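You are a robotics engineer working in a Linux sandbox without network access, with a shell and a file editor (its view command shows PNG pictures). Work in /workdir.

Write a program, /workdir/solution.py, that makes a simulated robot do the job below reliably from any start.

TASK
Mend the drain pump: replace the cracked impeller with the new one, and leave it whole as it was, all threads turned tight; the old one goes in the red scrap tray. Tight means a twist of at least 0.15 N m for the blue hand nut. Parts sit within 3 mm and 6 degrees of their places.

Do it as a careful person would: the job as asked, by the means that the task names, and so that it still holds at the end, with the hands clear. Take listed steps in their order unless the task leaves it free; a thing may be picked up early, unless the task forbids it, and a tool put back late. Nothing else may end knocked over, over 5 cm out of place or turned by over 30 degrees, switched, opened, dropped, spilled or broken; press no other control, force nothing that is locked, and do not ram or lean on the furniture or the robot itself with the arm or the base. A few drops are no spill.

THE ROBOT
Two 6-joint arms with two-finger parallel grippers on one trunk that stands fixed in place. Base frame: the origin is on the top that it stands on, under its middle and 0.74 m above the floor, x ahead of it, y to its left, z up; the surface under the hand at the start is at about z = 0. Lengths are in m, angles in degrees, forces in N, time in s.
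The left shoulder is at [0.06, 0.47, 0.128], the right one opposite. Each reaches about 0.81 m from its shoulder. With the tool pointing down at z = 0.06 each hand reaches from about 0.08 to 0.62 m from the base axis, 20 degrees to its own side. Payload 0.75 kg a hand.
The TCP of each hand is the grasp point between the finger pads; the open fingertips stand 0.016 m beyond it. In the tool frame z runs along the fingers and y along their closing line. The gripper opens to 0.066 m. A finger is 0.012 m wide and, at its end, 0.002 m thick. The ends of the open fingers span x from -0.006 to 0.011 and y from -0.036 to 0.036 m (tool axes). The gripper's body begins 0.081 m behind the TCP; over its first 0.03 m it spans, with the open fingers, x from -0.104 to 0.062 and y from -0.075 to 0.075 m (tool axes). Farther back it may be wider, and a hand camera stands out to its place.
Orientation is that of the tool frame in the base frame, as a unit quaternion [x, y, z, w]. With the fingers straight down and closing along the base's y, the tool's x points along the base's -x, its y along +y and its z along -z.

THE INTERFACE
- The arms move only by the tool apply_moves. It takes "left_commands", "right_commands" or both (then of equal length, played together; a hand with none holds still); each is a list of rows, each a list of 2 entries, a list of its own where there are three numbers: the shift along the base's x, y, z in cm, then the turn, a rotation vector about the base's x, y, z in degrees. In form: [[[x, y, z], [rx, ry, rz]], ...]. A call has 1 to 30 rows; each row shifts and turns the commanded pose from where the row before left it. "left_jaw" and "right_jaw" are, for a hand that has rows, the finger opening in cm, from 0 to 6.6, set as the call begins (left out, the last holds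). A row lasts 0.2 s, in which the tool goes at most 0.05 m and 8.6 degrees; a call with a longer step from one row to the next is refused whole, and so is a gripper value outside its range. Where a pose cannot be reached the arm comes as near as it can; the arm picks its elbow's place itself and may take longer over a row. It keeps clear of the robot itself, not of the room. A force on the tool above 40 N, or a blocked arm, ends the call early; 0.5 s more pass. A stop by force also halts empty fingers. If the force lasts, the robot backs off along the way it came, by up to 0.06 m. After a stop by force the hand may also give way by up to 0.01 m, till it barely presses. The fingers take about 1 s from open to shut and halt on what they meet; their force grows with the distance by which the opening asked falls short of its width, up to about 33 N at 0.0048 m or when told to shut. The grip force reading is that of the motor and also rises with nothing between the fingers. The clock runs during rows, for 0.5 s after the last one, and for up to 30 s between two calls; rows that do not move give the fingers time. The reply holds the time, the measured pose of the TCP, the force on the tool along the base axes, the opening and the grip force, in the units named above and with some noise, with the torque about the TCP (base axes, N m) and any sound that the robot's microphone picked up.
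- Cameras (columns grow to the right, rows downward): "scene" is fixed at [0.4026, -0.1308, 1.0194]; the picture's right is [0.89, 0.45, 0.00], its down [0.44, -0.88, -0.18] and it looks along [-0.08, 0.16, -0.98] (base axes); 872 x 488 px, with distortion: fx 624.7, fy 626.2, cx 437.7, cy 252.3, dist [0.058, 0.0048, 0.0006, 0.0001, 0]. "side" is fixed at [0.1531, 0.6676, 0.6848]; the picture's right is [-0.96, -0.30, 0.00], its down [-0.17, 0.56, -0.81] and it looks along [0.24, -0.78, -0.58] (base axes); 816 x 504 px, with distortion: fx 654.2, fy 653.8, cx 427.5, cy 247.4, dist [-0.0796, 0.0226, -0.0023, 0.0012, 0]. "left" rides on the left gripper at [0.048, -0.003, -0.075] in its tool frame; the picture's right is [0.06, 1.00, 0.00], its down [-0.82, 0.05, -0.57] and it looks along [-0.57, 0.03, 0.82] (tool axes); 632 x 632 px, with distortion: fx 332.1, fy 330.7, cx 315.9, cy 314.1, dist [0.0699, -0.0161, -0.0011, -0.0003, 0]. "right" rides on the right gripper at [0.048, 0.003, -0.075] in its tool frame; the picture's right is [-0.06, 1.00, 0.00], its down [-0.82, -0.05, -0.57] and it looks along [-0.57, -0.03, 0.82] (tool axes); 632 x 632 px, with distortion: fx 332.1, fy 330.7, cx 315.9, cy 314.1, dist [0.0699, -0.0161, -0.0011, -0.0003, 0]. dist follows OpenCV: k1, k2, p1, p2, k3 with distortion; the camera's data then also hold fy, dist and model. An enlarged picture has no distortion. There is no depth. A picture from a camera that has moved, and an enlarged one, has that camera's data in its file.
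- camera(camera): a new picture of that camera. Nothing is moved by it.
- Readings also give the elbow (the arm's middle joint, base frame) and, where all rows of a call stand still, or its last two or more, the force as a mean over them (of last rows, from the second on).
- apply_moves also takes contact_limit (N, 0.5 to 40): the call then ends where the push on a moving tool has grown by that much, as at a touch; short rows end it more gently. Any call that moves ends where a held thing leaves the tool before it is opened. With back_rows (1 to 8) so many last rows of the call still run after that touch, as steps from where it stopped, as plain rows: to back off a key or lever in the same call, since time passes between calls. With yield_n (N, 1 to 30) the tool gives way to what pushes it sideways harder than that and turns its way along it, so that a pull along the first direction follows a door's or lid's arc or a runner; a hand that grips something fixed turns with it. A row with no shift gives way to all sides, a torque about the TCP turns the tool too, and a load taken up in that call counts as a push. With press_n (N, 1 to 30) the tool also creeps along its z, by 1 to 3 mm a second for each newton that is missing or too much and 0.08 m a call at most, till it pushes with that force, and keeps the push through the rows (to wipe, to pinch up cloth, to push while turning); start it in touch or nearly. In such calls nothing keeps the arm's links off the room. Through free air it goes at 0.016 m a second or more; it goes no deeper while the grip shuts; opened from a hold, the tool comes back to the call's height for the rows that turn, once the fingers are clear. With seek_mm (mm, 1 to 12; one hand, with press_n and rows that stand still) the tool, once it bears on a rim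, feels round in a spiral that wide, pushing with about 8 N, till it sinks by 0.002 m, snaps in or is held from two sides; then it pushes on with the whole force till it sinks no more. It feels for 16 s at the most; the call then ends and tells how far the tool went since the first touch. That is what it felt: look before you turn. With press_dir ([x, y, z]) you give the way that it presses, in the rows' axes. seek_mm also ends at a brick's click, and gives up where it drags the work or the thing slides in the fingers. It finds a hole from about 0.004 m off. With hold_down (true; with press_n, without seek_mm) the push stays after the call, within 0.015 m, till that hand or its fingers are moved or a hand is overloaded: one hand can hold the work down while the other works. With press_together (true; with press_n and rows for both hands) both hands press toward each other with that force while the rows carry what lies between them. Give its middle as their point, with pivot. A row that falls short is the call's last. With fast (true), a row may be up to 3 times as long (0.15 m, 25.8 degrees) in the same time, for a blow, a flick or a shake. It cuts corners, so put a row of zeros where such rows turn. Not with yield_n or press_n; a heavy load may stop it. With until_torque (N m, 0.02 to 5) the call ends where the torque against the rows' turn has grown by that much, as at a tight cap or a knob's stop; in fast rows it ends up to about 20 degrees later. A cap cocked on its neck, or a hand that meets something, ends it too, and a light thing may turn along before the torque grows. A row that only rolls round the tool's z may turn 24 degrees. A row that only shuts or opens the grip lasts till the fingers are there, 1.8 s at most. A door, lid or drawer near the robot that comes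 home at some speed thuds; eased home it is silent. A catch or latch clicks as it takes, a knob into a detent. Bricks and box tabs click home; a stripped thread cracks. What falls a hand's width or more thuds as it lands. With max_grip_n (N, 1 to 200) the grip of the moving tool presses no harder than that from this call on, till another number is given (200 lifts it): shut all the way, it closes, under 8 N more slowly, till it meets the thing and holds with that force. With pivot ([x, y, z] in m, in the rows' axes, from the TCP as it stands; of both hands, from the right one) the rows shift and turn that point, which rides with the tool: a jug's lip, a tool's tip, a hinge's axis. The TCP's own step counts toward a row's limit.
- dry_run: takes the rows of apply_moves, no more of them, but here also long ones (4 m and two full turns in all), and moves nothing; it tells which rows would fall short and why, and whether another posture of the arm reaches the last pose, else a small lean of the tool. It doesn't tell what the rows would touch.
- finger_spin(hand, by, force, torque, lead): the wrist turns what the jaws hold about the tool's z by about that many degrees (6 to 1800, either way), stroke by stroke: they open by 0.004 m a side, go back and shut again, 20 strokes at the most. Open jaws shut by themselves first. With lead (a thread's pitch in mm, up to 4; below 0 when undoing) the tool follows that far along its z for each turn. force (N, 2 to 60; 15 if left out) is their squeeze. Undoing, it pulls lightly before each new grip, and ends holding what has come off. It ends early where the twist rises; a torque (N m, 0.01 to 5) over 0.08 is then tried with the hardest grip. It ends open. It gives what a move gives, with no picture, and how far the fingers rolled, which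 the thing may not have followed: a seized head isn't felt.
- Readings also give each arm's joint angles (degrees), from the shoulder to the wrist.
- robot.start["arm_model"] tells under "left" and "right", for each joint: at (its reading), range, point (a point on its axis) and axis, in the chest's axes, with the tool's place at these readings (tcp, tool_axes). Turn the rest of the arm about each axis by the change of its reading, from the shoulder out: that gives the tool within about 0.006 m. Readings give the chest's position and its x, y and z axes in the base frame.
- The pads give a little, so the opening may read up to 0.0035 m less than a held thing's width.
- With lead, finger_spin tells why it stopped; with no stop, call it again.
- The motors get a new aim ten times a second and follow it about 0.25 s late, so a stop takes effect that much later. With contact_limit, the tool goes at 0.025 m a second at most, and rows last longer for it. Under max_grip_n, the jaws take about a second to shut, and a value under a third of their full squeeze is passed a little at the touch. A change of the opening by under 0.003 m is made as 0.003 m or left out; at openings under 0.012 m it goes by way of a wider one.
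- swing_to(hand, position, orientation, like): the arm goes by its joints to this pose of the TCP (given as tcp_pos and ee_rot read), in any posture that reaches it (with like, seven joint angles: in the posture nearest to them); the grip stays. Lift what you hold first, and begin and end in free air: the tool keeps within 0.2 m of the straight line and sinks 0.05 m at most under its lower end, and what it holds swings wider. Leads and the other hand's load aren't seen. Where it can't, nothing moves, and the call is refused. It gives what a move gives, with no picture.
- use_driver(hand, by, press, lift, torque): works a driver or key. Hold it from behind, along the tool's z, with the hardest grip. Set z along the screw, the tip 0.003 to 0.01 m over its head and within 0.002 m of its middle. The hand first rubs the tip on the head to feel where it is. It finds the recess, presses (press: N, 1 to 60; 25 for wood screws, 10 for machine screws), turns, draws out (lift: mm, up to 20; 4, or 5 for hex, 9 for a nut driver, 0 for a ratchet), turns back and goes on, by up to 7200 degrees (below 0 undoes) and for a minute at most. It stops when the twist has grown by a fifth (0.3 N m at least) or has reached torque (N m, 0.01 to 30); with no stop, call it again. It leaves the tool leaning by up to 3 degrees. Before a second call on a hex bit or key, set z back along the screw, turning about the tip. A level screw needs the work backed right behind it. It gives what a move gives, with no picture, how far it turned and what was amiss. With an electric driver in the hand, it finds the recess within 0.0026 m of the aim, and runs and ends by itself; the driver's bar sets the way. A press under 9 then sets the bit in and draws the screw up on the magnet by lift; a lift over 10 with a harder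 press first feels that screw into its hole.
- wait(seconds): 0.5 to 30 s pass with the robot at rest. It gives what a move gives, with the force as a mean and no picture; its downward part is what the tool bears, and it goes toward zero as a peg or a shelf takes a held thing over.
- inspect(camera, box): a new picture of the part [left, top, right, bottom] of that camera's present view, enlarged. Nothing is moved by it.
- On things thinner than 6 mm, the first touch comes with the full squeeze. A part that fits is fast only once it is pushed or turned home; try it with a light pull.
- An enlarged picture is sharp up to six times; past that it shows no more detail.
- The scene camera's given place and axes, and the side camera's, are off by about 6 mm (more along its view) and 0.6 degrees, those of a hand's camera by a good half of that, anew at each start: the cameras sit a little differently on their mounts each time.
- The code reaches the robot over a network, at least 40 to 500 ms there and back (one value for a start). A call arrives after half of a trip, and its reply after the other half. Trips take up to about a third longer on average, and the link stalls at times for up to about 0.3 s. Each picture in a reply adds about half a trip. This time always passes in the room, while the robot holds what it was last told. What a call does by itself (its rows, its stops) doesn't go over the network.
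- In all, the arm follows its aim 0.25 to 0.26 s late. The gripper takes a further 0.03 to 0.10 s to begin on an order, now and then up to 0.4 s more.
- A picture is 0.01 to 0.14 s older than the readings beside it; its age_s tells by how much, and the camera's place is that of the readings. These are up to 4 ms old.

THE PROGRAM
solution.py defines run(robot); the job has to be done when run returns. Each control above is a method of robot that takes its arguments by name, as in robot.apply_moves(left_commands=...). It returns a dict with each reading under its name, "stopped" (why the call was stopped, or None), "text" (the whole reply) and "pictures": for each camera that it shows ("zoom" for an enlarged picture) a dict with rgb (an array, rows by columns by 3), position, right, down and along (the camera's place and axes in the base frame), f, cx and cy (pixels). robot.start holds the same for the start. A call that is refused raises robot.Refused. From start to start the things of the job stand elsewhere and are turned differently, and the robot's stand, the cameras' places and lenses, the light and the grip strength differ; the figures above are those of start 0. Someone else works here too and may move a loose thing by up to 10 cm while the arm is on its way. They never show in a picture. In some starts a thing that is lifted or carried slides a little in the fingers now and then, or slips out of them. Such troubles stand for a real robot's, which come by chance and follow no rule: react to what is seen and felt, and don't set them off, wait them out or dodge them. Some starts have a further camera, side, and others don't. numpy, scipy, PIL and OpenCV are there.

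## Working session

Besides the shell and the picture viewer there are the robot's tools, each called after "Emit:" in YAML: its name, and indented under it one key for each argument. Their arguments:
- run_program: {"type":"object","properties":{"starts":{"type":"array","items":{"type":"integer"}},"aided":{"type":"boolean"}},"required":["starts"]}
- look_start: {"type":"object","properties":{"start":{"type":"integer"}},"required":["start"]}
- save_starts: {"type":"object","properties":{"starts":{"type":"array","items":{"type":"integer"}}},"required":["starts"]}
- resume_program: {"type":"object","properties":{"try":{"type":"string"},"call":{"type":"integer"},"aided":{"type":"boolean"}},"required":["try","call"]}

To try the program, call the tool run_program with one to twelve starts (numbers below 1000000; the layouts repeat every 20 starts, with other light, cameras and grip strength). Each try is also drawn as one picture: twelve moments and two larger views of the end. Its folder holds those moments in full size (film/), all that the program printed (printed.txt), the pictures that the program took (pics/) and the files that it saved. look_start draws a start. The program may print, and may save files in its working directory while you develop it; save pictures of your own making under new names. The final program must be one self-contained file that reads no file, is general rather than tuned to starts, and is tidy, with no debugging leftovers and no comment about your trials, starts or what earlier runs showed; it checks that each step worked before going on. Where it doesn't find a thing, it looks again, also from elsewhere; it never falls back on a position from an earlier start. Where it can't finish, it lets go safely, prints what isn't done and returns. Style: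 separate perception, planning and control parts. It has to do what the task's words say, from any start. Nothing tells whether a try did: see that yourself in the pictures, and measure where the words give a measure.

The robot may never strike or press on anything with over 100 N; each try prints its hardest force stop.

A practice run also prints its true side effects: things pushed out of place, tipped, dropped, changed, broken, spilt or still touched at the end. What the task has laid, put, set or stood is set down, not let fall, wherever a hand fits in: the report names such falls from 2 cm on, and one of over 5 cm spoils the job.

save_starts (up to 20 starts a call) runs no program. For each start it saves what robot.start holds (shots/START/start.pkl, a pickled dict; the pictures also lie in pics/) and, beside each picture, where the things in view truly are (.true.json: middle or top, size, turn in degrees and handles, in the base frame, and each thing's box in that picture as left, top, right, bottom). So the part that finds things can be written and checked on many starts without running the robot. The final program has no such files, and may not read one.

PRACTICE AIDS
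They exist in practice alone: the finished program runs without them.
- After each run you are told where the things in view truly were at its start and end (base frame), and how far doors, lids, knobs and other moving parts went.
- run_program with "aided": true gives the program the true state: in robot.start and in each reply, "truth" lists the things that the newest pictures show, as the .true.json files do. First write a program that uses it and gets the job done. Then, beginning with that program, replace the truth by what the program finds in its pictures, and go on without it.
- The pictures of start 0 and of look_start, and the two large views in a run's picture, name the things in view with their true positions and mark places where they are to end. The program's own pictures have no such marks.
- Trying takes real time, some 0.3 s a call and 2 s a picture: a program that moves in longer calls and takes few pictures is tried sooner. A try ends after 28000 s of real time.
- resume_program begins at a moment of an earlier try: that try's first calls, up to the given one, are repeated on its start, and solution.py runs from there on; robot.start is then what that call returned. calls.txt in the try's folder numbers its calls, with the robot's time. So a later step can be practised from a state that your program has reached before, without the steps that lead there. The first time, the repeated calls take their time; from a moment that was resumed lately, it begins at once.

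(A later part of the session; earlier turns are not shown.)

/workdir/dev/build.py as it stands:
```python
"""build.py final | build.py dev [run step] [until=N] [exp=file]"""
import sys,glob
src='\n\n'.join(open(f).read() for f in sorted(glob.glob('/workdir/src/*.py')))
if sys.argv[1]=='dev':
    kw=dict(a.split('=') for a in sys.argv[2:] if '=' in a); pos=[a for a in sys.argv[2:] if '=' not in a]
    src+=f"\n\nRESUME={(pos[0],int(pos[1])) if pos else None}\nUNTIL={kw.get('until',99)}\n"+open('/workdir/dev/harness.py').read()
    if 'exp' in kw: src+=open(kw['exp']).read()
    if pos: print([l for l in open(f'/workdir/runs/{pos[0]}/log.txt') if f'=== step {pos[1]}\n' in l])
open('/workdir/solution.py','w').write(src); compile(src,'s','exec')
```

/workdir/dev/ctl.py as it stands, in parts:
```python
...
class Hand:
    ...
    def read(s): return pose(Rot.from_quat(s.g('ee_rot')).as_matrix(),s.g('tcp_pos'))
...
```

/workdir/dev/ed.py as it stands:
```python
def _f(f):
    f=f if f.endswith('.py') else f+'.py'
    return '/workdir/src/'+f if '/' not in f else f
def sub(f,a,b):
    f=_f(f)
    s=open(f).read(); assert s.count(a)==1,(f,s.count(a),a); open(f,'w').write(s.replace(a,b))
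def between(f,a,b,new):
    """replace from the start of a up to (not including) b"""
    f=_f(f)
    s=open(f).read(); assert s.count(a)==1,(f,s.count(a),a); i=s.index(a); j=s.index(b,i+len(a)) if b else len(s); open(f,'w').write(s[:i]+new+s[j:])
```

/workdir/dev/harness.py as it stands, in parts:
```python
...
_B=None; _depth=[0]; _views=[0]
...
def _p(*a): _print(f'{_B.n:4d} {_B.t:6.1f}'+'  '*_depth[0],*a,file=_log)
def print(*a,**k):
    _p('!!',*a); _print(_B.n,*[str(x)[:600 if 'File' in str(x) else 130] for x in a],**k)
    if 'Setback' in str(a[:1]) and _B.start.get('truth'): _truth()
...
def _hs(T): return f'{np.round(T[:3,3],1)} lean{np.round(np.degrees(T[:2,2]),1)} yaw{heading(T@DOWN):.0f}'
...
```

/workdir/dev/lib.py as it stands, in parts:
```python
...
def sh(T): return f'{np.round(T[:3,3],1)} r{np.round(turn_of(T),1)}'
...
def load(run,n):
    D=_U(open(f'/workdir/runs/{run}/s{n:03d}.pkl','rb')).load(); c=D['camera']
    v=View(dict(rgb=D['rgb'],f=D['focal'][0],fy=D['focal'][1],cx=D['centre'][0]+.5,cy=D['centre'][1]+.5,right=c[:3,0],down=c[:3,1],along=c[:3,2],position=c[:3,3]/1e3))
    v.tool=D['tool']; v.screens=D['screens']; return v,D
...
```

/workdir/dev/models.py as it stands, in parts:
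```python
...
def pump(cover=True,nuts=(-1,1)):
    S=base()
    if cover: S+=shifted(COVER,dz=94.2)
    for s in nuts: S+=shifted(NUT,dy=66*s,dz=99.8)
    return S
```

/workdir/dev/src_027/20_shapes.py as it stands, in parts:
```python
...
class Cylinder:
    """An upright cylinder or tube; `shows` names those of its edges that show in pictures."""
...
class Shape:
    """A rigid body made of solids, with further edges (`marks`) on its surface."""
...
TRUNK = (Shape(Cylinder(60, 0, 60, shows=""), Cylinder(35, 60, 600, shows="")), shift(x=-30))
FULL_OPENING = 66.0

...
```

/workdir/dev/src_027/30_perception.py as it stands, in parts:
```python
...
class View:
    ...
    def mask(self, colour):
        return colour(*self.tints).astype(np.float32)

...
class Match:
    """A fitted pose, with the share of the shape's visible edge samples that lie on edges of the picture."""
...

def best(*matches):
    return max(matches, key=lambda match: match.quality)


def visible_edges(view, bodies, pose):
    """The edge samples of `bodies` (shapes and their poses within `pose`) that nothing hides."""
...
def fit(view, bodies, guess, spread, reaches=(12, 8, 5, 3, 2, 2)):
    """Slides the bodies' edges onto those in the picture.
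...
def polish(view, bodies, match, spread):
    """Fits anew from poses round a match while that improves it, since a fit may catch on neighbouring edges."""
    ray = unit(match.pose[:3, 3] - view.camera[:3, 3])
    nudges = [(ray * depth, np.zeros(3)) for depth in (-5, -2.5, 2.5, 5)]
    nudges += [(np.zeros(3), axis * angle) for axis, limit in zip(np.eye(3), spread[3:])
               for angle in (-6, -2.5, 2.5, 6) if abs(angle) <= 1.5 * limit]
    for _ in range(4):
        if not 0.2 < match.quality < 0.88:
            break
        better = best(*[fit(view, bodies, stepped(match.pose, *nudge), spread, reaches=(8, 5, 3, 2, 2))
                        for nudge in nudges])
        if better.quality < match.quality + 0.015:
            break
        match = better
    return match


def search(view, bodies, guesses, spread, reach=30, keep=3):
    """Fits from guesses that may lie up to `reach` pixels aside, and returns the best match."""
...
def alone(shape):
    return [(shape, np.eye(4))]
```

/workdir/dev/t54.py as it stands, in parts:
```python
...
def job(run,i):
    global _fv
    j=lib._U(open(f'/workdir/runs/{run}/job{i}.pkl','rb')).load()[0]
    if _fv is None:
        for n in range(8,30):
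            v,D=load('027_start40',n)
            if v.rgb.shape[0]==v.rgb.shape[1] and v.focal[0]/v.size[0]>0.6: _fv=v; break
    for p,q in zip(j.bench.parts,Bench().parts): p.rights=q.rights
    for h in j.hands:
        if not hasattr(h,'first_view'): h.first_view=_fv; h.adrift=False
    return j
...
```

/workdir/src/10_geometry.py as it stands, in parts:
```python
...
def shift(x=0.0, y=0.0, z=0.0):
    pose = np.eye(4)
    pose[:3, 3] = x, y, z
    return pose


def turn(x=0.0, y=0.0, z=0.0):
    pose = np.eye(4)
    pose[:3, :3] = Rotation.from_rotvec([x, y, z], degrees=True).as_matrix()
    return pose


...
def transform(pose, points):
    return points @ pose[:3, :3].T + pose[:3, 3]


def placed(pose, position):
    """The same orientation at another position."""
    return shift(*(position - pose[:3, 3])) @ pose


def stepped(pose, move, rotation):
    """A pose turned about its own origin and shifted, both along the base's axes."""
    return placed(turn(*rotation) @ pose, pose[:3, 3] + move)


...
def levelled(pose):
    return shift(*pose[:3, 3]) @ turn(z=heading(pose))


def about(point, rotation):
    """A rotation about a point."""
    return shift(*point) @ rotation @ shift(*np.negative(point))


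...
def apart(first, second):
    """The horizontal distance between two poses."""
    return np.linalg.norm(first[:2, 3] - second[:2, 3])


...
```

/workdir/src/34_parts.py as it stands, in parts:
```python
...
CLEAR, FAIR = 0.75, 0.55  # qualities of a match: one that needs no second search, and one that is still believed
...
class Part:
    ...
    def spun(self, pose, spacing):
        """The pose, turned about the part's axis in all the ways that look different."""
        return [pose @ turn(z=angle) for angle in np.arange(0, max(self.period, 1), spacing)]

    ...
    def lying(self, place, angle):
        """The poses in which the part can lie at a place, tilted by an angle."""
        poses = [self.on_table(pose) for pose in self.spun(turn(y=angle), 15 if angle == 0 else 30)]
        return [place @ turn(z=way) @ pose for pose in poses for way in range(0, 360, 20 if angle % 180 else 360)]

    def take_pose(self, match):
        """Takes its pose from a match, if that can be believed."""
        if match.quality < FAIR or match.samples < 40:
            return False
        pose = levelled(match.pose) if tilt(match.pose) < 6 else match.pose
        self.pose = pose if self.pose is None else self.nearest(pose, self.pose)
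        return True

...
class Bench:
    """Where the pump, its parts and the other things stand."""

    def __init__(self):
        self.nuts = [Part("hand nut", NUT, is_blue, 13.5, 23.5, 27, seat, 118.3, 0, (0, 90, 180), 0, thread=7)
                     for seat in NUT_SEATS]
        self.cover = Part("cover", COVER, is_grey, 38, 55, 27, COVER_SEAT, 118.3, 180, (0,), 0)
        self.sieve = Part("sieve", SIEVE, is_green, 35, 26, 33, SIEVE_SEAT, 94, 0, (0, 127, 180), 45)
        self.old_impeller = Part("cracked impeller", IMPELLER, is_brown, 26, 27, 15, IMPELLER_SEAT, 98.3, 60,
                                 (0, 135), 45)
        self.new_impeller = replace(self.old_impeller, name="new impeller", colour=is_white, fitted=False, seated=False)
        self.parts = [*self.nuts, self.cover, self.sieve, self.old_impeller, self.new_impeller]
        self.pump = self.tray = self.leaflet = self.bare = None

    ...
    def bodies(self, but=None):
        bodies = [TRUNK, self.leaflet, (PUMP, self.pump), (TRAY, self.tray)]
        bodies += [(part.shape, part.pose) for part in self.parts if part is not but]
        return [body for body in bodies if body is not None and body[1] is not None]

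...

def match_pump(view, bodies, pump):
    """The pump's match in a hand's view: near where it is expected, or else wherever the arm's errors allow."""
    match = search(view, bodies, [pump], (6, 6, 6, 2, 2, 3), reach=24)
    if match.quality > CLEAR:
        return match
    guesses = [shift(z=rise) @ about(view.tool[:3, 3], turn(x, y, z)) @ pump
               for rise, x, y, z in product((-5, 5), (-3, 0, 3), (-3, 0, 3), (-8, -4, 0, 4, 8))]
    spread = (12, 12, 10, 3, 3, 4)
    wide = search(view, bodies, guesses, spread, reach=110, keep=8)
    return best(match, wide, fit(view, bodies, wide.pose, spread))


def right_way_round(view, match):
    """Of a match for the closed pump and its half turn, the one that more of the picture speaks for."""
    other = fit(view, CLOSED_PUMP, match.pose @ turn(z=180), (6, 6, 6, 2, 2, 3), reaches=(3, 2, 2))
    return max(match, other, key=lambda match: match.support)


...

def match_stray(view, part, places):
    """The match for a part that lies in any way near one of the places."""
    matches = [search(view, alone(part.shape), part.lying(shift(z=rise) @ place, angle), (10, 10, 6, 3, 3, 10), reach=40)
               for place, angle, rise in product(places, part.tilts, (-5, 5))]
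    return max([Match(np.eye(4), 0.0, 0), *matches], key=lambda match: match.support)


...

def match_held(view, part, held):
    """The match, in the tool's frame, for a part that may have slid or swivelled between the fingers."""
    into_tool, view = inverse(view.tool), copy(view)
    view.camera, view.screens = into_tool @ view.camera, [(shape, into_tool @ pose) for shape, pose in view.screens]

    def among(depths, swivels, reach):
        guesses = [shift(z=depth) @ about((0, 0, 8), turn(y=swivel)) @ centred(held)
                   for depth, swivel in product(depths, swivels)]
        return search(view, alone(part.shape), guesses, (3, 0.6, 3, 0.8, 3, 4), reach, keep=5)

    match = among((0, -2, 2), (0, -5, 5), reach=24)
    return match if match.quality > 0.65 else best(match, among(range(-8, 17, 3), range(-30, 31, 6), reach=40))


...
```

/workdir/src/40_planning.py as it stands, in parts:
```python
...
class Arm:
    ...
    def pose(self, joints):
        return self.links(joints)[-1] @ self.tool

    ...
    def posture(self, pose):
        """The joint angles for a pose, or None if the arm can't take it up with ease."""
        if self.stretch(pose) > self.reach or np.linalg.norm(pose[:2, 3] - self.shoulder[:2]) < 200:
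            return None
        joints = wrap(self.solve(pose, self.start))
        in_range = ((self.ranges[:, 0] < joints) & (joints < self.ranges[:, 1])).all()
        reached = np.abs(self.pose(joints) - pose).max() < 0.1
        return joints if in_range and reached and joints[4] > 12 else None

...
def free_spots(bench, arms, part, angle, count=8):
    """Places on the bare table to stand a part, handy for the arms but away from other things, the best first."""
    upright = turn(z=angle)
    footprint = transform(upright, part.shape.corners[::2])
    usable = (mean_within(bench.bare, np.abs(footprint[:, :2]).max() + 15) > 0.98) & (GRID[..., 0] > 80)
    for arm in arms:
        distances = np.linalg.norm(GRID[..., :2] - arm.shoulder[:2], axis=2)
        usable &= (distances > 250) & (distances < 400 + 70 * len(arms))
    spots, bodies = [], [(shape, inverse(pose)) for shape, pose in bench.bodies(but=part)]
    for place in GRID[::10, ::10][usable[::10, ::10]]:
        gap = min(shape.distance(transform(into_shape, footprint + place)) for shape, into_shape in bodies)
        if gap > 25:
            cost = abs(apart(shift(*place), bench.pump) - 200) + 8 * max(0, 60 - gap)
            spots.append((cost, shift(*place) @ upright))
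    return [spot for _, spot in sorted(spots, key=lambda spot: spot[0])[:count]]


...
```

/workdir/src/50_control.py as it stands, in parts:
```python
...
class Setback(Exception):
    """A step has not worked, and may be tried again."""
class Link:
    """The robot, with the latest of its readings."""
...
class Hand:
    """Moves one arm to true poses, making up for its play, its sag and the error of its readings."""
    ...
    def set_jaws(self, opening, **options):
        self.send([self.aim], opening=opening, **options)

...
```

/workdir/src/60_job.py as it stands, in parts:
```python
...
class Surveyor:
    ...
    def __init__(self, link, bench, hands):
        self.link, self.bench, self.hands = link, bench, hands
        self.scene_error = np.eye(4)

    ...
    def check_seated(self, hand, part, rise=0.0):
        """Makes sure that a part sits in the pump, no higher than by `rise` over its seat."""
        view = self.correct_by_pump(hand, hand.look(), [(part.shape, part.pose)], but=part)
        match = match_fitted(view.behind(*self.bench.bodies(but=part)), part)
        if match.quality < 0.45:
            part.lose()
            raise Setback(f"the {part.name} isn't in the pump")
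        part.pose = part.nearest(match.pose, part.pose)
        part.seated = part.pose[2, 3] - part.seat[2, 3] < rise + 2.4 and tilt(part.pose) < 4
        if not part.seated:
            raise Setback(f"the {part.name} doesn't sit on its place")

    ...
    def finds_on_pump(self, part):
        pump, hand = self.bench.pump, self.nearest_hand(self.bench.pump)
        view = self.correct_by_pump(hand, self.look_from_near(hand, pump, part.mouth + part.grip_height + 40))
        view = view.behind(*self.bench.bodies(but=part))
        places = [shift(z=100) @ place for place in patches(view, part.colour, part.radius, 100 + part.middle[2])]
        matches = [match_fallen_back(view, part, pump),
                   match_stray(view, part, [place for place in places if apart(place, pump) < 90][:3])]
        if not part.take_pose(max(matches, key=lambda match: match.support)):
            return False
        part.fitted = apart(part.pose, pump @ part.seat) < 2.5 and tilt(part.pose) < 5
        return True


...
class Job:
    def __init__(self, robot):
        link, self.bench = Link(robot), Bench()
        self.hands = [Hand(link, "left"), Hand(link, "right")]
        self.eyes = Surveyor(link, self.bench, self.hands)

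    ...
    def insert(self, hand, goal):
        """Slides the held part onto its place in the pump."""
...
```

View /workdir/v/m.png

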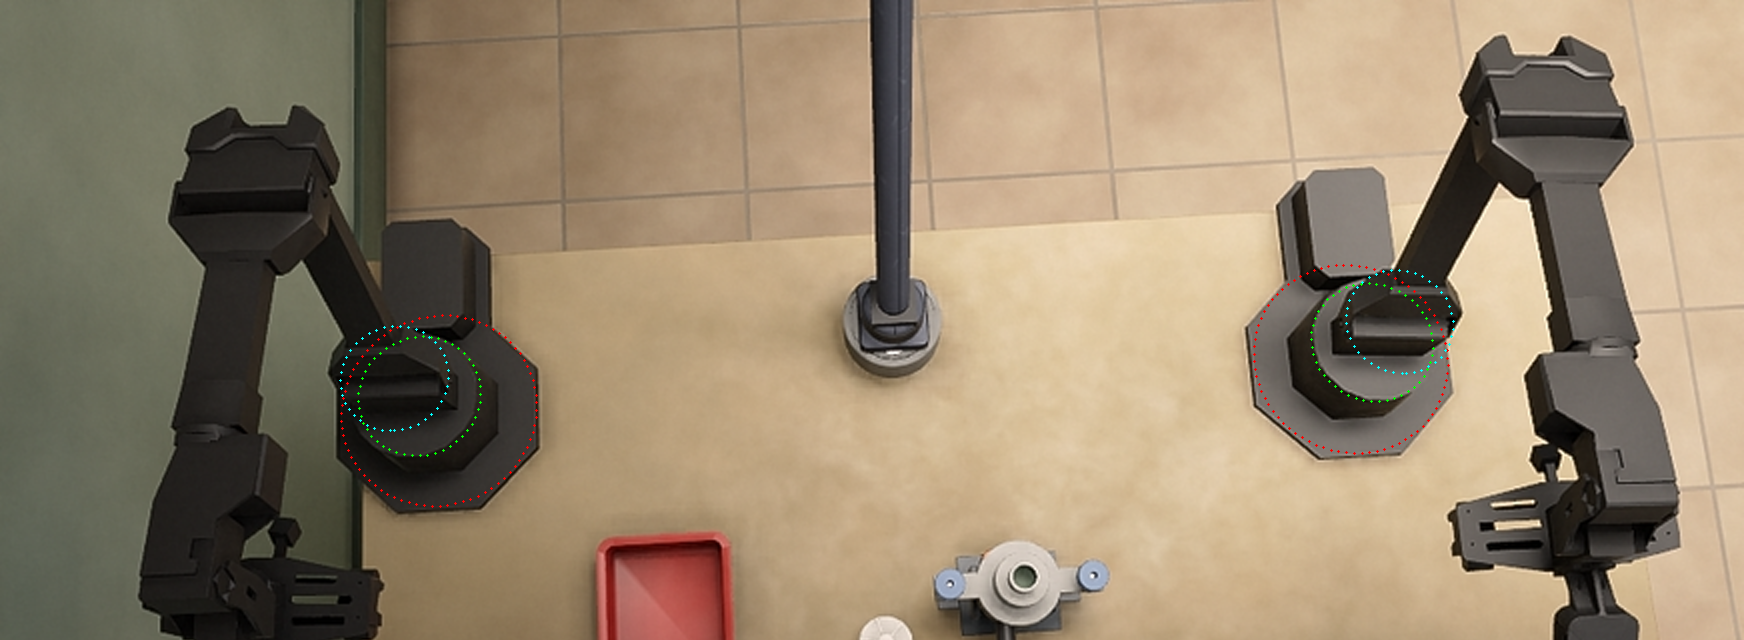

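```bash
cd /workdir; cat > /tmp/e3.py <<'E'
from ed import *
f='34_parts'
between(f,'def match_pump(','def right_way_round(','''def match_pump(view, bodies, pump):
    """The pump's match in a hand's view: near where it is expected, or else wherever the arm's errors allow."""
    spread, wide_spread = (6, 6, 6, 2, 2, 3), (12, 12, 10, 3, 3, 4)
    match = best(fit(view, bodies, pump, spread, CLOSE), search(view, bodies, [pump], spread, reach=24))
    for leans, enough in (((-3, 0, 3), CLEAR), (range(-9, 10, 3), 0.7)):
        if match.quality < enough:
            guesses = [shift(z=rise) @ about(view.tool[:3, 3], turn(x, y, z)) @ pump
                       for rise, x, y, z in product((-5, 5), leans, leans, range(-8, 9, 4))]
            wide = search(view, bodies, guesses, wide_spread, reach=110, keep=4 * len(leans))
            match = best_supported(match, wide, fit(view, bodies, wide.pose, wide_spread))
    return match


''')
sub(f,'return max(match, other, key=lambda match: match.support)','return best_supported(match, other)')
between(f,'def match_stray(','def match_held(','''def in_colour(view, part, match):
    """The match, or a void one if the picture doesn't have the part's colour there, be it in shade."""
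    pixels = view.pixels(transform(match.pose, visible_edges(view, alone(part.shape), match.pose)[:, :3]))
    if len(pixels) < 20:
        return NO_MATCH
    columns, rows = np.round(0.85 * pixels + 0.15 * pixels.mean(0)).astype(int).T
    coloured = view.mask(lambda red, blue, light: part.colour(red, blue, light + 0.5))
    return match if coloured[rows, columns].mean() > 0.25 else NO_MATCH


def match_stray(view, part, places):
    """The match for a part that lies in any way near one of the places."""
    bodies, spread = alone(part.shape), (10, 10, 6, 3, 3, 10)
    matches = [search(view, bodies, part.lying(shift(z=rise) @ place, angle), spread, reach=40)
               for place, angle, rise in product(places, part.tilts, (-5, 5))]
    return best_supported(NO_MATCH, *[in_colour(view, part, match) for match in matches])


def match_fallen_back(view, part, pump):
    """The match for a part that has come to rest at or over its place in the pump, perhaps askew."""
    seat, leans = pump @ part.seat, [(0, 0), (12, 0), (-12, 0), (0, 12), (0, -12)]
    guesses = [shift(z=rise) @ pose @ turn(*lean) for pose in part.spun(seat, 15)
               for rise, lean in product(np.arange(0, part.mouth - seat[2, 3] + 6, 6), leans)]
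    return in_colour(view, part, search(view, alone(part.shape), guesses, (8, 8, 6, 8, 8, 8), reach=50, keep=10))


def match_fitted(view, part, pump):
    """The match for a part in the pump: on its seat, unless the picture clearly shows it stuck on its way down."""
    bodies, seat = alone(part.shape), placed(levelled(part.pose), (pump @ part.seat)[:3, 3])
    seated = search(view, bodies, [seat], (1, 1, 0.3, 0.5, 0.5, 3), reach=4)
    stuck = search(view, bodies, [shift(z=rise) @ part.pose for rise in (0, 3, 6, -3)], (1, 1, 4, 2, 2, 3), 6, keep=4)
    return in_colour(view, part, stuck if stuck.quality > seated.quality + 0.1 else seated)


''')
sub(f,'''    def __init__(self):
        self.nuts''','''    def __init__(self, shoulders):
        self.fixtures = [TRUNK, *[(PEDESTAL, shift(*shoulder[:2])) for shoulder in shoulders]]
        self.nuts''')
sub(f,'bodies = [TRUNK, self.leaflet,','bodies = [*self.fixtures, self.leaflet,')
sub('20_shapes','FULL_OPENING = 66.0','PEDESTAL = Shape(Cylinder(108, 0, 12, shows=""), Cylinder(65, 12, 260, shows=""))\nFULL_OPENING = 66.0')
f='30_perception'
sub(f,'''def best(*matches):
    return max(matches, key=lambda match: match.quality)
''','''NO_MATCH = Match(np.eye(4), 0.0, 0)
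CLOSE = (8, 5, 3, 2, 2)  # how many pixels aside a fit looks in each of its rounds, when the guess is a good one


def best(*matches):
    return max(matches, key=lambda match: match.quality)


def best_supported(*matches):
    return max(matches, key=lambda match: match.support)
''')
sub(f,'''        better = best(*[fit(view, bodies, stepped(match.pose, *nudge), spread, reaches=(8, 5, 3, 2, 2))
                        for nudge in nudges])''','''        better = best(*[fit(view, bodies, stepped(match.pose, *nudge), spread, CLOSE) for nudge in nudges])''')
f='40_planning'
sub(f,'self.shoulder[:2]) < 200','self.shoulder[:2]) < 130')
sub(f,'(distances > 250)','(distances > 270)')
f='60_job'
sub(f,'but=part)), part)\n        if match.quality < 0.45','but=part)), part, self.bench.pump)\n        if match.quality < 0.45')
sub(f,'''        matches = [match_fallen_back(view, part, pump),
                   match_stray(view, part, [place for place in places if apart(place, pump) < 90][:3])]
        if not part.take_pose(max(matches, key=lambda match: match.support)):''','''        places = [place for place in places if apart(place, pump) < 90][:3]
        if not part.take_pose(best_supported(match_fallen_back(view, part, pump), match_stray(view, part, places))):''')
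sub(f,'''        link, self.bench = Link(robot), Bench()
        self.hands = [Hand(link, "left"), Hand(link, "right")]
''','''        link = Link(robot)
        self.hands = [Hand(link, "left"), Hand(link, "right")]
        self.bench = Bench([hand.arm.shoulder for hand in self.hands])
''')
sub('/workdir/dev/t54.py','''    for p,q in zip(j.bench.parts,Bench().parts): p.rights=q.rights
''','''    B=Bench([h.arm.shoulder for h in j.hands]); j.bench.fixtures=B.fixtures
    for p,q in zip(j.bench.parts,B.parts): p.rights=q.rights
''')
E
PYTHONPATH=dev python3 /tmp/e3.py; python3 dev/build.py dev
cat > /tmp/a.py <<'E'
import sys; sys.path.insert(0,'/workdir/dev')
from t54 import *
for r,n in (('030_start73',4),('030_start73',10),('030_start54',3),('030_start79',83),('030_start76',79),('030_start58',85),('030_start58',91)):
    v,D=load(r,n); t=time.time(); m=match_pump(v,D['bodies'],D['guesses'][0]); print(r,round(m.quality,2),m.samples,sh(m.pose),round(time.time()-t,1))
# seat checks
import re
for r in sorted(glob.glob('/workdir/runs/030_*')):
    L=open(r+'/log.txt').read().splitlines(); j=None
    for i,l in enumerate(L):
        if '> check_seated' in l:
            k=[re.search(r'search#(\d+) (\w+)',x) for x in L[i+1:i+7]]; k=[m for m in k if m and m[2]!='PUMP']
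            if not k: continue
            v,D=load(os.path.basename(r),int(k[0][1])); j=j or job(os.path.basename(r),1); b=j.bench
            p={'SIEVE':b.sieve,'COVER':b.cover,'IMPELLER':b.new_impeller,'NUT':min(b.nuts,key=lambda n:apart(b.pump@n.seat,D['guesses'][0]))}[k[0][2]]
            p.pose=D['guesses'][0]; m=match_fitted(v,p,b.pump); print(k[0][2][0]+'%.1f/%.2f'%(m.pose[2,3]-p.seat[2,3],m.quality),end=' ')
    print(r[-2:])
E
OMP_NUM_THREADS=1 python3 /tmp/a.py
```

```text
030_start73 0.88 1074 [252.5 105.6   3.5] r[-1.4  6.8  2.8] 9.2
030_start73 0.91 1076 [252.3 105.8   3.4] r[-1.3  6.8  2.8] 9.4
030_start54 0.88 901 [184.5 105.8   2.5] r[  1.2  -1.7 172.1] 4.4
030_start79 0.89 433 [284.7 100.1   0.3] r[ 0.2 -0.1 -0.2] 0.9
030_start76 0.93 230 [279.9  44.9   0.1] r[0.  0.  0.2] 0.4
030_start58 0.7 333 [327.4  97.5   0. ] r[-0.1  0.1 -0.3] 1.5
030_start58 0.72 346 [327.8  98.7   0. ] r[ 0.9 -0.  -0.7] 1.5
I2.2/0.81 S0.0/0.78 C-0.1/0.79 N5.5/0.91 N-0.0/0.91 N5.7/0.88 N-0.3/0.90 42
I-0.0/0.86 52
I0.2/0.86 S-0.1/0.91 C-0.1/0.79 N5.4/0.92 N-0.1/0.91 N5.4/0.87 N-0.1/0.91 54
I0.5/0.85 S-0.3/0.83 C0.2/0.80 N5.6/0.92 N0.0/0.93 N5.6/0.91 N0.1/0.94 57
I0.8/0.71 S-0.3/0.92 C-0.0/0.79 N5.6/0.91 N0.1/0.92 N5.6/0.89 N0.4/0.89 58
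I0.6/0.85 S1.8/0.78 C-0.3/0.73 N5.4/0.88 N-0.3/0.89 N5.4/0.86 N-0.2/0.88 63
I0.0/0.83 S-0.5/0.87 S1.5/0.86 S1.5/0.92 C0.1/0.81 N5.6/0.94 N0.1/0.89 N5.5/0.90 N2.4/0.91 65
I0.5/0.85 S0.2/0.80 C0.1/0.70 N5.3/0.86 N-0.2/0.83 N5.5/0.85 N0.0/0.89 69
73
I0.2/0.80 S-0.1/0.89 C-0.0/0.77 N5.4/0.90 N-0.1/0.91 N5.4/0.91 N-0.3/0.90 75
I0.6/0.86 S2.2/0.88 C0.1/0.77 N5.4/0.87 N-0.1/0.87 N5.5/0.89 N-0.0/0.91 76
I0.5/0.86 S-0.7/0.96 C0.1/0.76 N5.5/0.91 N3.2/0.94 N5.5/0.97 N-0.0/0.91 N5.6/0.93 N0.1/0.89 79
```

```bash
cd /workdir; PYTHONPATH=dev python3 -c "
from ed import *
sub('60_job','< rise + 2.4 and','< rise + 3 and')"; ls dev; grep -l getcwd dev/*.py; grep -h getcwd dev/*.py | head -5
```

```text
Ts.pkl
__pycache__
build.py
cases.py
ctl.py
ctx.py
e_roll.py
e_screw.py
e_swing.py
e_torque.py
ed.py
fit.py
harness.py
ins.py
kin.py
lay.py
lib.py
models.py
mont.py
plot.py
qs.py
see.py
src_025
src_027
t1.py
t10.py
t11.py
t2.py
t20.py
t21.py
t22.py
t3.py
t30.py
t31.py
t32.py
t33.py
t34.py
t35.py
t4.py
t40.py
t41.py
t42.py
t43.py
t44.py
t45.py
t46.py
t5.py
t50.py
t51.py
t52.py
t53.py
t54.py
t55.py
t56.py
t6.py
t7.py
t8.py
t9.py
```

```bash
cd /workdir; cat > dev/e_drop.py <<'E'

# fault injection: the fingers let a carried part go at a random moment, at most once a step
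_rng=None; _armed=[False]
_follow0=Hand.follow
def _follow(self,path,learning=0.5,**k):
    if self.load and learning==1 and _armed[0]:
        _armed[0]=False
        cut=int(_rng.integers(1,len(path)+1)); _follow0(self,path[:cut],learning=0)
        _p('DROP',self.load.name,_hs(self.pose))
        more=path[cut:cut+3]
        if more: _follow0(self,more,learning=0,opening=self.load.opening)
        self.set_jaws(self.load.opening)
        raise Setback(f'injected drop of the {self.load.name}')
    return _follow0(self,path,learning,**k)
Hand.follow=_follow
_attempt0=Job.attempt
def _attempt(self,step,*a):
    global _rng
    _rng=_rng or np.random.default_rng(int(abs(np.sum(_B.start['left_joint angles'])*1e3+np.sum(_B.start['pictures']['scene']['position'])*1e6)))
    _armed[0]=_rng.random()<0.4
    return _attempt0(self,step,*a)
Job.attempt=_attempt
E
python3 dev/build.py dev exp=dev/e_drop.py
```

```text
(no output)
```

Emit:
run_program:
  starts: [73,52,80,81,82,84,86,88,91,94,97,98]
  aided: true

```text
start 73: the program ran to its end; ended at 840 s after 711 calls; force stops 2, the hardest at 45 N; side effects: dp new is still touched; picture: runs/031_start73/film.png
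truly, at the start (base frame, m): new impeller middle [0.322, -0.026, 0.014], turned -43.0 degrees; fluff sieve middle [0.28, 0.1, 0.103], turned -90.0 degrees; pump cover middle [0.28, 0.1, 0.121], turned -90.0 degrees; blue hand nut middle [0.28, 0.166, 0.113], turned -90.0 degrees; blue hand nut middle [0.28, 0.034, 0.113], turned -90.0 degrees; red scrap tray top [0.28, -0.24, 0.003], turned -90.0 degrees; red scrap tray middle [0.28, -0.24, 0.018], turned -90.0 degrees; leaflet middle [0.565, -0.02, 0.133], turned -85.0 degrees
truly, at the end (base frame, m): new impeller middle [0.152, -0.092, 0.072], turned -70.0 degrees; fluff sieve middle [0.117, 0.005, 0.015], turned -90.0 degrees; pump cover middle [0.103, 0.187, 0.027], turned -92.0 degrees; blue hand nut middle [0.342, 0.292, 0.013], turned -110.0 degrees; blue hand nut middle [0.231, 0.062, 0.013], turned 6.0 degrees; cracked impeller middle [0.277, -0.24, 0.018], turned -149.0 degrees; red scrap tray top [0.28, -0.24, 0.003], turned -90.0 degrees; red scrap tray middle [0.28, -0.24, 0.018], turned -90.0 degrees; leaflet middle [0.565, -0.02, 0.133], turned -85.0 degrees
211 Setback: injected drop of the hand nut.
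359 Setback: the left hand was held up (stopped in row 1 (left hand): the force on the tool passed its limit at 45 N (the readings are
382 Setback: the left hand was held up (stopped in row 1 (left hand): the force on the tool passed its limit at 40 N (the readings are
570 Setback: the new impeller doesn't show clearly in the fingers.
600 Setback: the new impeller doesn't meet the table.
628 Setback: the new impeller doesn't meet the table.
656 Setback: the new impeller doesn't meet the table.
684 Setback: the new impeller doesn't meet the table.
710 Setback: the new impeller doesn't meet the table.
711 FAILED at step 6

start 52: the program ran to its end; ended at 1793 s after 843 calls; force stops 0; side effects: none; picture: runs/031_start52/film.png
truly, at the start (base frame, m): new impeller middle [0.127, 0.081, 0.014], turned 35.0 degrees; fluff sieve middle [0.28, 0.1, 0.103], turned -90.0 degrees; pump cover middle [0.28, 0.1, 0.121], turned -90.0 degrees; blue hand nut middle [0.28, 0.166, 0.113], turned -90.0 degrees; blue hand nut middle [0.28, 0.034, 0.113], turned -90.0 degrees; red scrap tray top [0.28, -0.24, 0.003], turned -90.0 degrees; red scrap tray middle [0.28, -0.24, 0.018], turned -90.0 degrees; leaflet middle [0.526, 0.021, 0.133], turned -108.0 degrees
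truly, at the end (base frame, m): new impeller middle [0.127, 0.081, 0.014], turned 35.0 degrees; fluff sieve middle [0.28, 0.1, 0.103], turned -90.0 degrees; pump cover middle [0.366, 0.163, 0.026], turned -60.0 degrees; blue hand nut middle [0.337, 0.296, 0.013], turned -109.0 degrees; blue hand nut middle [0.092, 0.192, 0.013], turned -73.0 degrees; red scrap tray top [0.28, -0.24, 0.003], turned -90.0 degrees; red scrap tray middle [0.28, -0.24, 0.018], turned -90.0 degrees; leaflet middle [0.526, 0.021, 0.133], turned -108.0 degrees
219 Setback: injected drop of the cover.
303 Setback: the cover is nowhere to be seen.
394 Setback: the cover is nowhere to be seen.
478 Setback: the cover is nowhere to be seen.
569 Setback: the cover is nowhere to be seen.
660 Setback: the cover is nowhere to be seen.
751 Setback: the cover is nowhere to be seen.
842 Setback: the cover is nowhere to be seen.
843 FAILED at step 3

start 80: the program ran to its end; ended at 1523 s after 848 calls; force stops 0; side effects: none; picture: runs/031_start80/film.png
truly, at the start (base frame, m): new impeller middle [0.47, -0.011, 0.014], turned -56.0 degrees; fluff sieve middle [0.33, 0.05, 0.103], turned -90.0 degrees; pump cover middle [0.33, 0.05, 0.121], turned -90.0 degrees; blue hand nut middle [0.33, 0.116, 0.113], turned -90.0 degrees; blue hand nut middle [0.33, -0.016, 0.113], turned -90.0 degrees; red scrap tray top [0.441, -0.142, 0.003], turned -90.0 degrees; red scrap tray middle [0.441, -0.142, 0.018], turned -90.0 degrees
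truly, at the end (base frame, m): new impeller middle [0.47, -0.011, 0.014], turned -56.0 degrees; fluff sieve middle [0.331, 0.05, 0.103], turned -90.0 degrees; pump cover middle [0.082, 0.114, 0.026], turned -87.0 degrees; blue hand nut middle [0.14, 0.029, 0.013], turned 39.0 degrees; blue hand nut middle [0.279, -0.064, 0.013], turned 83.0 degrees; red scrap tray top [0.441, -0.142, 0.003], turned -90.0 degrees
105 Setback: injected drop of the hand nut.
192 Setback: the right hand doesn't come to rest at the nut.
238 Setback: injected drop of the hand nut.
283 Setback: injected drop of the cover.
364 Setback: the cover is nowhere to be seen.
445 Setback: the cover is nowhere to be seen.
525 Setback: the cover is nowhere to be seen.
605 Setback: the cover is nowhere to be seen.
685 Setback: the cover is nowhere to be seen.
766 Setback: the cover is nowhere to be seen.
847 Setback: the cover is nowhere to be seen.
848 FAILED at step 3

start 81: the program ran to its end; ended at 1062 s after 754 calls; force stops 0; side effects: dp old was dropped, not set down; picture: runs/031_start81/film.png
truly, at the start (base frame, m): new impeller middle [0.227, -0.075, 0.014], turned 140.0 degrees; fluff sieve middle [0.33, 0.05, 0.103], turned -90.0 degrees; pump cover middle [0.33, 0.05, 0.121], turned -90.0 degrees; blue hand nut middle [0.33, 0.116, 0.113], turned -90.0 degrees; blue hand nut middle [0.33, -0.016, 0.113], turned -90.0 degrees; red scrap tray top [0.417, -0.151, 0.003], turned 41.0 degrees; red scrap tray middle [0.417, -0.151, 0.018], turned 41.0 degrees
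truly, at the end (base frame, m): new impeller middle [0.33, 0.05, 0.092], turned -147.0 degrees; fluff sieve middle [0.33, 0.049, 0.103], turned -6.0 degrees; pump cover middle [0.331, 0.049, 0.121], turned -90.0 degrees; blue hand nut middle [0.339, 0.115, 0.124], turned 0.0 degrees; blue hand nut middle [0.141, -0.019, 0.013], turned 141.0 degrees; cracked impeller middle [0.438, -0.175, 0.018], turned -121.0 degrees; red scrap tray top [0.417, -0.151, 0.003], turned 41.0 degrees; red scrap tray middle [0.417, -0.151, 0.018], turned 41.0 degrees; leaflet middle [0.657, -0.02, 0.133], turned -83.0 degrees
267 Setback: injected drop of the sieve.
317 Setback: injected drop of the cracked impeller.
389 Setback: injected drop of the sieve.
481 Setback: injected drop of the cover.
554 Setback: injected drop of the hand nut.
675 Setback: the hand nut isn't in the pump.
691 Setback: no hand can take the hand nut to its place.
701 Setback: no hand can take the hand nut to its place.
717 Setback: no hand can take the hand nut to its place.
733 Setback: no hand can take the hand nut to its place.
743 Setback: no hand can take the hand nut to its place.
753 Setback: no hand can take the hand nut to its place.
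754 FAILED at step 9

start 82: the program ran to its end; ended at 1059 s after 629 calls; force stops 0; side effects: dp old was dropped, not set down; picture: runs/031_start82/film.png
truly, at the start (base frame, m): new impeller middle [0.097, -0.111, 0.014], turned 160.0 degrees; fluff sieve middle [0.28, 0.05, 0.103], turned -90.0 degrees; pump cover middle [0.28, 0.05, 0.121], turned -90.0 degrees; blue hand nut middle [0.28, 0.116, 0.113], turned -90.0 degrees; blue hand nut middle [0.28, -0.016, 0.113], turned -90.0 degrees; red scrap tray top [0.28, -0.29, 0.003], turned -90.0 degrees; red scrap tray middle [0.28, -0.29, 0.018], turned -90.0 degrees; leaflet middle [0.66, 0.093, 0.133], turned -88.0 degrees
truly, at the end (base frame, m): new impeller middle [0.097, -0.111, 0.014], turned 160.0 degrees; fluff sieve middle [0.222, 0.24, 0.015], turned -91.0 degrees; pump cover middle [0.422, 0.198, 0.027], turned -91.0 degrees; blue hand nut middle [0.101, 0.137, 0.013], turned 122.0 degrees; blue hand nut middle [0.339, -0.178, 0.013], turned -144.0 degrees; cracked impeller middle [0.356, -0.145, 0.022], turned -99.0 degrees; red scrap tray top [0.28, -0.29, 0.003], turned -90.0 degrees; red scrap tray middle [0.28, -0.29, 0.018], turned -90.0 degrees; leaflet middle [0.66, 0.093, 0.133], turned -88.0 degrees
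105 Setback: injected drop of the hand nut.
130 Setback: the left hand was held up (stopped in row 7 (left hand): the held thing left the tool; the commanded pose is now the meas
260 Setback: injected drop of the hand nut.
385 Setback: injected drop of the cracked impeller.
468 Setback: the cracked impeller is nowhere to be seen.
499 Setback: the cracked impeller isn't where it was.
552 Setback: no hand can take the cracked impeller to its place.
572 Setback: the cracked impeller isn't where it was.
592 Setback: the cracked impeller isn't where it was.
608 Setback: no hand can take the cracked impeller to its place.
628 Setback: the cracked impeller isn't where it was.
629 FAILED at step 5

start 84: the program ran to its end; ended at 2606 s after 2014 calls; force stops 0; side effects: none; picture: runs/031_start84/film.png
truly, at the start (base frame, m): new impeller middle [0.406, -0.033, 0.014], turned -80.0 degrees; fluff sieve middle [0.33, 0.05, 0.103], turned -90.0 degrees; pump cover middle [0.33, 0.05, 0.121], turned -90.0 degrees; blue hand nut middle [0.33, 0.116, 0.113], turned -90.0 degrees; blue hand nut middle [0.33, -0.016, 0.113], turned -90.0 degrees; red scrap tray top [0.261, -0.156, 0.003], turned 116.0 degrees; red scrap tray middle [0.261, -0.156, 0.018], turned 116.0 degrees; leaflet middle [0.604, 0.085, 0.133], turned -87.0 degrees
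truly, at the end (base frame, m): new impeller middle [0.33, 0.051, 0.092], turned -151.0 degrees; fluff sieve middle [0.33, 0.049, 0.103], turned -86.0 degrees; pump cover middle [0.331, 0.049, 0.121], turned -90.0 degrees; blue hand nut middle [0.33, 0.116, 0.113], turned -17.0 degrees; blue hand nut middle [0.33, -0.016, 0.113], turned 127.0 degrees; cracked impeller middle [0.258, -0.165, 0.018], turned -165.0 degrees; red scrap tray top [0.263, -0.16, 0.003], turned 113.0 degrees; red scrap tray middle [0.263, -0.16, 0.018], turned 113.0 degrees
102 Setback: injected drop of the hand nut.
217 Setback: injected drop of the hand nut.
302 Setback: injected drop of the sieve.
443 Setback: injected drop of the sieve.
460 Setback: the sieve isn't where it was.
560 Setback: injected drop of the cover.
770 Setback: injected drop of the hand nut.
933 Setback: the hand nut can't be laid so that a hand can take it to its place.
1100 Setback: the hand nut can't be laid so that a hand can take it to its place.
1268 Setback: the hand nut can't be laid so that a hand can take it to its place.
1436 Setback: the hand nut can't be laid so that a hand can take it to its place.
1592 Setback: the hand nut can't be laid so that a hand can take it to its place.
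1754 Setback: the hand nut can't be laid so that a hand can take it to its place.
2014 DONE

start 86: the program ran to its end; ended at 1050 s after 799 calls; force stops 0; side effects: none; picture: runs/031_start86/film.png
truly, at the start (base frame, m): new impeller middle [0.237, -0.052, 0.014], turned 159.0 degrees; fluff sieve middle [0.33, 0.0, 0.103], turned -90.0 degrees; pump cover middle [0.33, 0.0, 0.121], turned -90.0 degrees; blue hand nut middle [0.33, 0.066, 0.113], turned -90.0 degrees; blue hand nut middle [0.33, -0.066, 0.113], turned -90.0 degrees; red scrap tray top [0.439, -0.184, 0.003], turned -97.0 degrees; red scrap tray middle [0.439, -0.184, 0.018], turned -97.0 degrees; leaflet middle [0.677, 0.112, 0.133], turned -88.0 degrees
truly, at the end (base frame, m): new impeller middle [0.33, 0.0, 0.092], turned -150.0 degrees; fluff sieve middle [0.33, 0.001, 0.103], turned -76.0 degrees; pump cover middle [0.331, 0.0, 0.121], turned -90.0 degrees; blue hand nut middle [0.33, 0.066, 0.113], turned -171.0 degrees; blue hand nut middle [0.33, -0.066, 0.113], turned 130.0 degrees; cracked impeller middle [0.441, -0.195, 0.018], turned -98.0 degrees; red scrap tray top [0.439, -0.186, 0.003], turned -96.0 degrees; red scrap tray middle [0.439, -0.186, 0.018], turned -96.0 degrees
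103 Setback: injected drop of the hand nut.
267 Setback: injected drop of the sieve.
310 Setback: injected drop of the cracked impeller.
799 DONE

start 88: the program ran to its end; ended at 1106 s after 693 calls; force stops 0; side effects: none; picture: runs/031_start88/film.png
truly, at the start (base frame, m): new impeller middle [0.1, 0.106, 0.014], turned -21.0 degrees; fluff sieve middle [0.23, 0.1, 0.103], turned -90.0 degrees; pump cover middle [0.23, 0.1, 0.121], turned -90.0 degrees; blue hand nut middle [0.23, 0.166, 0.113], turned -90.0 degrees; blue hand nut middle [0.23, 0.034, 0.113], turned -90.0 degrees; red scrap tray top [0.23, -0.24, 0.003], turned -90.0 degrees; leaflet middle [0.48, 0.2, 0.133], turned -104.0 degrees; red scrap tray middle [0.23, -0.24, 0.018], turned -90.0 degrees
truly, at the end (base frame, m): new impeller middle [0.234, 0.063, 0.108], turned 79.0 degrees; fluff sieve middle [0.104, 0.198, 0.015], turned -91.0 degrees; pump cover middle [0.322, 0.382, 0.027], turned -92.0 degrees; blue hand nut middle [0.288, 0.169, 0.013], turned -124.0 degrees; blue hand nut middle [0.223, 0.326, 0.013], turned -68.0 degrees; cracked impeller middle [0.231, -0.25, 0.018], turned -156.0 degrees; red scrap tray top [0.23, -0.24, 0.003], turned -90.0 degrees; red scrap tray middle [0.23, -0.24, 0.018], turned -90.0 degrees; leaflet middle [0.48, 0.2, 0.133], turned -104.0 degrees
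101 Setback: injected drop of the hand nut.
190 Setback: the left hand was held up (stopped in row 5 (left hand): the held thing left the tool; the commanded pose is now the meas
342 Setback: injected drop of the new impeller.
396 Setback: no hand can take the new impeller to its place.
444 Setback: the new impeller is nowhere to be seen.
499 Setback: the new impeller is nowhere to be seen.
540 Setback: no hand can take the new impeller to its place.
591 Setback: the new impeller is nowhere to be seen.
635 Setback: no hand can take the new impeller to its place.
692 Setback: the new impeller is nowhere to be seen.
693 FAILED at step 6

start 91: the program ran to its end; ended at 2058 s after 1086 calls; force stops 0; side effects: dp old was dropped, not set down; picture: runs/031_start91/film.png
truly, at the start (base frame, m): new impeller middle [0.155, 0.133, 0.014], turned 165.0 degrees; fluff sieve middle [0.28, 0.1, 0.103], turned -90.0 degrees; pump cover middle [0.28, 0.1, 0.121], turned -90.0 degrees; blue hand nut middle [0.28, 0.166, 0.113], turned -90.0 degrees; blue hand nut middle [0.28, 0.034, 0.113], turned -90.0 degrees; red scrap tray top [0.28, -0.24, 0.003], turned -90.0 degrees; red scrap tray middle [0.28, -0.24, 0.018], turned -90.0 degrees; leaflet middle [0.62, -0.031, 0.133], turned -79.0 degrees
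truly, at the end (base frame, m): new impeller middle [0.281, 0.1, 0.092], turned 150.0 degrees; fluff sieve middle [0.28, 0.099, 0.104], turned -78.0 degrees; pump cover middle [0.401, 0.172, 0.025], turned -86.0 degrees; blue hand nut middle [0.28, 0.301, 0.013], turned -99.0 degrees; blue hand nut middle [0.385, 0.28, 0.013], turned -78.0 degrees; cracked impeller middle [0.291, -0.243, 0.018], turned -131.0 degrees; red scrap tray top [0.28, -0.24, 0.003], turned -90.0 degrees; red scrap tray middle [0.28, -0.24, 0.018], turned -90.0 degrees; leaflet middle [0.62, -0.031, 0.133], turned -79.0 degrees
295 Setback: injected drop of the cracked impeller.
332 Setback: injected drop of the new impeller.
405 Setback: injected drop of the sieve.
468 Setback: injected drop of the cover.
554 Setback: the cover is nowhere to be seen.
642 Setback: the cover is nowhere to be seen.
729 Setback: the cover is nowhere to be seen.
819 Setback: the cover is nowhere to be seen.
907 Setback: the cover is nowhere to be seen.
994 Setback: the cover is nowhere to be seen.
1085 Setback: the cover is nowhere to be seen.
1086 FAILED at step 8

start 94: the program ran to its end; ended at 1226 s after 943 calls; force stops 0; side effects: none; picture: runs/031_start94/film.png
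truly, at the start (base frame, m): new impeller middle [0.152, -0.047, 0.014], turned -173.0 degrees; fluff sieve middle [0.18, 0.1, 0.103], turned -90.0 degrees; pump cover middle [0.18, 0.1, 0.121], turned -90.0 degrees; blue hand nut middle [0.18, 0.166, 0.113], turned -90.0 degrees; blue hand nut middle [0.18, 0.034, 0.113], turned -90.0 degrees; red scrap tray top [0.18, -0.24, 0.003], turned -90.0 degrees; leaflet middle [0.512, 0.081, 0.133], turned -78.0 degrees; red scrap tray middle [0.18, -0.24, 0.018], turned -90.0 degrees
truly, at the end (base frame, m): new impeller middle [0.18, 0.1, 0.092], turned -149.0 degrees; fluff sieve middle [0.18, 0.099, 0.104], turned -78.0 degrees; pump cover middle [0.181, 0.099, 0.121], turned 90.0 degrees; blue hand nut middle [0.18, 0.166, 0.113], turned 46.0 degrees; blue hand nut middle [0.18, 0.034, 0.113], turned -138.0 degrees; cracked impeller middle [0.185, -0.238, 0.018], turned -147.0 degrees; red scrap tray top [0.18, -0.24, 0.003], turned -90.0 degrees; red scrap tray middle [0.18, -0.24, 0.018], turned -90.0 degrees
251 Setback: injected drop of the cover.
289 Setback: injected drop of the sieve.
360 Setback: injected drop of the cracked impeller.
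431 Setback: injected drop of the new impeller.
551 Setback: the left hand was held up (stopped in row 2 (left hand): the held thing left the tool; the commanded pose is now the meas
618 Setback: the hand nut isn't where it was.
670 Setback: the left hand was held up (out of reach).
943 DONE

start 97: the program ran to its end; ended at 933 s after 589 calls; force stops 2, the hardest at 57 N; side effects: none; picture: runs/031_start97/film.png
truly, at the start (base frame, m): new impeller middle [0.305, -0.084, 0.014], turned -148.0 degrees; fluff sieve middle [0.23, 0.1, 0.103], turned -90.0 degrees; pump cover middle [0.23, 0.1, 0.121], turned -90.0 degrees; blue hand nut middle [0.23, 0.166, 0.113], turned -90.0 degrees; blue hand nut middle [0.23, 0.034, 0.113], turned -90.0 degrees; red scrap tray top [0.23, -0.24, 0.003], turned -90.0 degrees; red scrap tray middle [0.23, -0.24, 0.018], turned -90.0 degrees; leaflet middle [0.549, 0.016, 0.133], turned -72.0 degrees
truly, at the end (base frame, m): new impeller middle [0.305, -0.084, 0.014], turned -148.0 degrees; fluff sieve middle [0.23, 0.1, 0.103], turned -90.0 degrees; pump cover middle [0.209, 0.214, 0.026], turned -110.0 degrees; blue hand nut middle [0.3, 0.284, 0.013], turned -163.0 degrees; blue hand nut middle [0.1, 0.204, 0.013], turned -88.0 degrees; red scrap tray top [0.23, -0.24, 0.003], turned -90.0 degrees
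101 Setback: injected drop of the hand nut.
116 Setback: the right hand was held up (stopped in row 4 (right hand): the force on the tool passed its limit at 48 N (the readings a
158 Setback: the left hand was held up (stopped in row 7 (left hand): the force on the tool passed its limit at 57 N (the readings are
318 Setback: injected drop of the cover.
359 Setback: the right hand was held up (stopped in row 5 (right hand): the arm was blocked (hand on something outside); the commanded
395 Setback: the right hand was held up (stopped in row 3 (right hand): the arm was blocked (hand on something outside); the commanded
431 Setback: the right hand was held up (stopped in row 1 (right hand): the arm was blocked (hand on something outside); the commanded
474 Setback: the right hand was held up (stopped in row 3 (right hand): the arm was blocked (hand on something outside); the commanded
517 Setback: the right hand was held up (stopped in row 3 (right hand): the arm was blocked (hand on something outside); the commanded
552 Setback: the right hand was held up (stopped in row 5 (right hand): the arm was blocked (hand on something outside); the commanded
588 Setback: the right hand was held up (stopped in row 3 (right hand): the arm was blocked (hand on something outside); the commanded
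589 FAILED at step 3

start 98: the program ran to its end; ended at 1081 s after 728 calls; force stops 0; side effects: none; picture: runs/031_start98/film.png
truly, at the start (base frame, m): new impeller middle [0.431, 0.03, 0.014], turned -37.0 degrees; fluff sieve middle [0.33, 0.1, 0.103], turned -90.0 degrees; pump cover middle [0.33, 0.1, 0.121], turned -90.0 degrees; blue hand nut middle [0.33, 0.166, 0.113], turned -90.0 degrees; blue hand nut middle [0.33, 0.034, 0.113], turned -90.0 degrees; red scrap tray top [0.33, -0.111, 0.003], turned -6.0 degrees; red scrap tray middle [0.33, -0.111, 0.018], turned -6.0 degrees
truly, at the end (base frame, m): 
98 Setback: injected drop of the hand nut.
416 Setback: the cover isn't where it was.
443 Setback: injected drop of the cover.
506 Setback: injected drop of the hand nut.
545 Setback: no hand can take the hand nut to its place.
579 Setback: no hand can take the hand nut to its place.
593 Setback: no hand can take the hand nut to its place.
607 Setback: no hand can take the hand nut to its place.
671 Setback: no hand can take the hand nut to its place.
713 Setback: no hand can take the hand nut to its place.
727 Setback: no hand can take the hand nut to its place.
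728 FAILED at step 9
```

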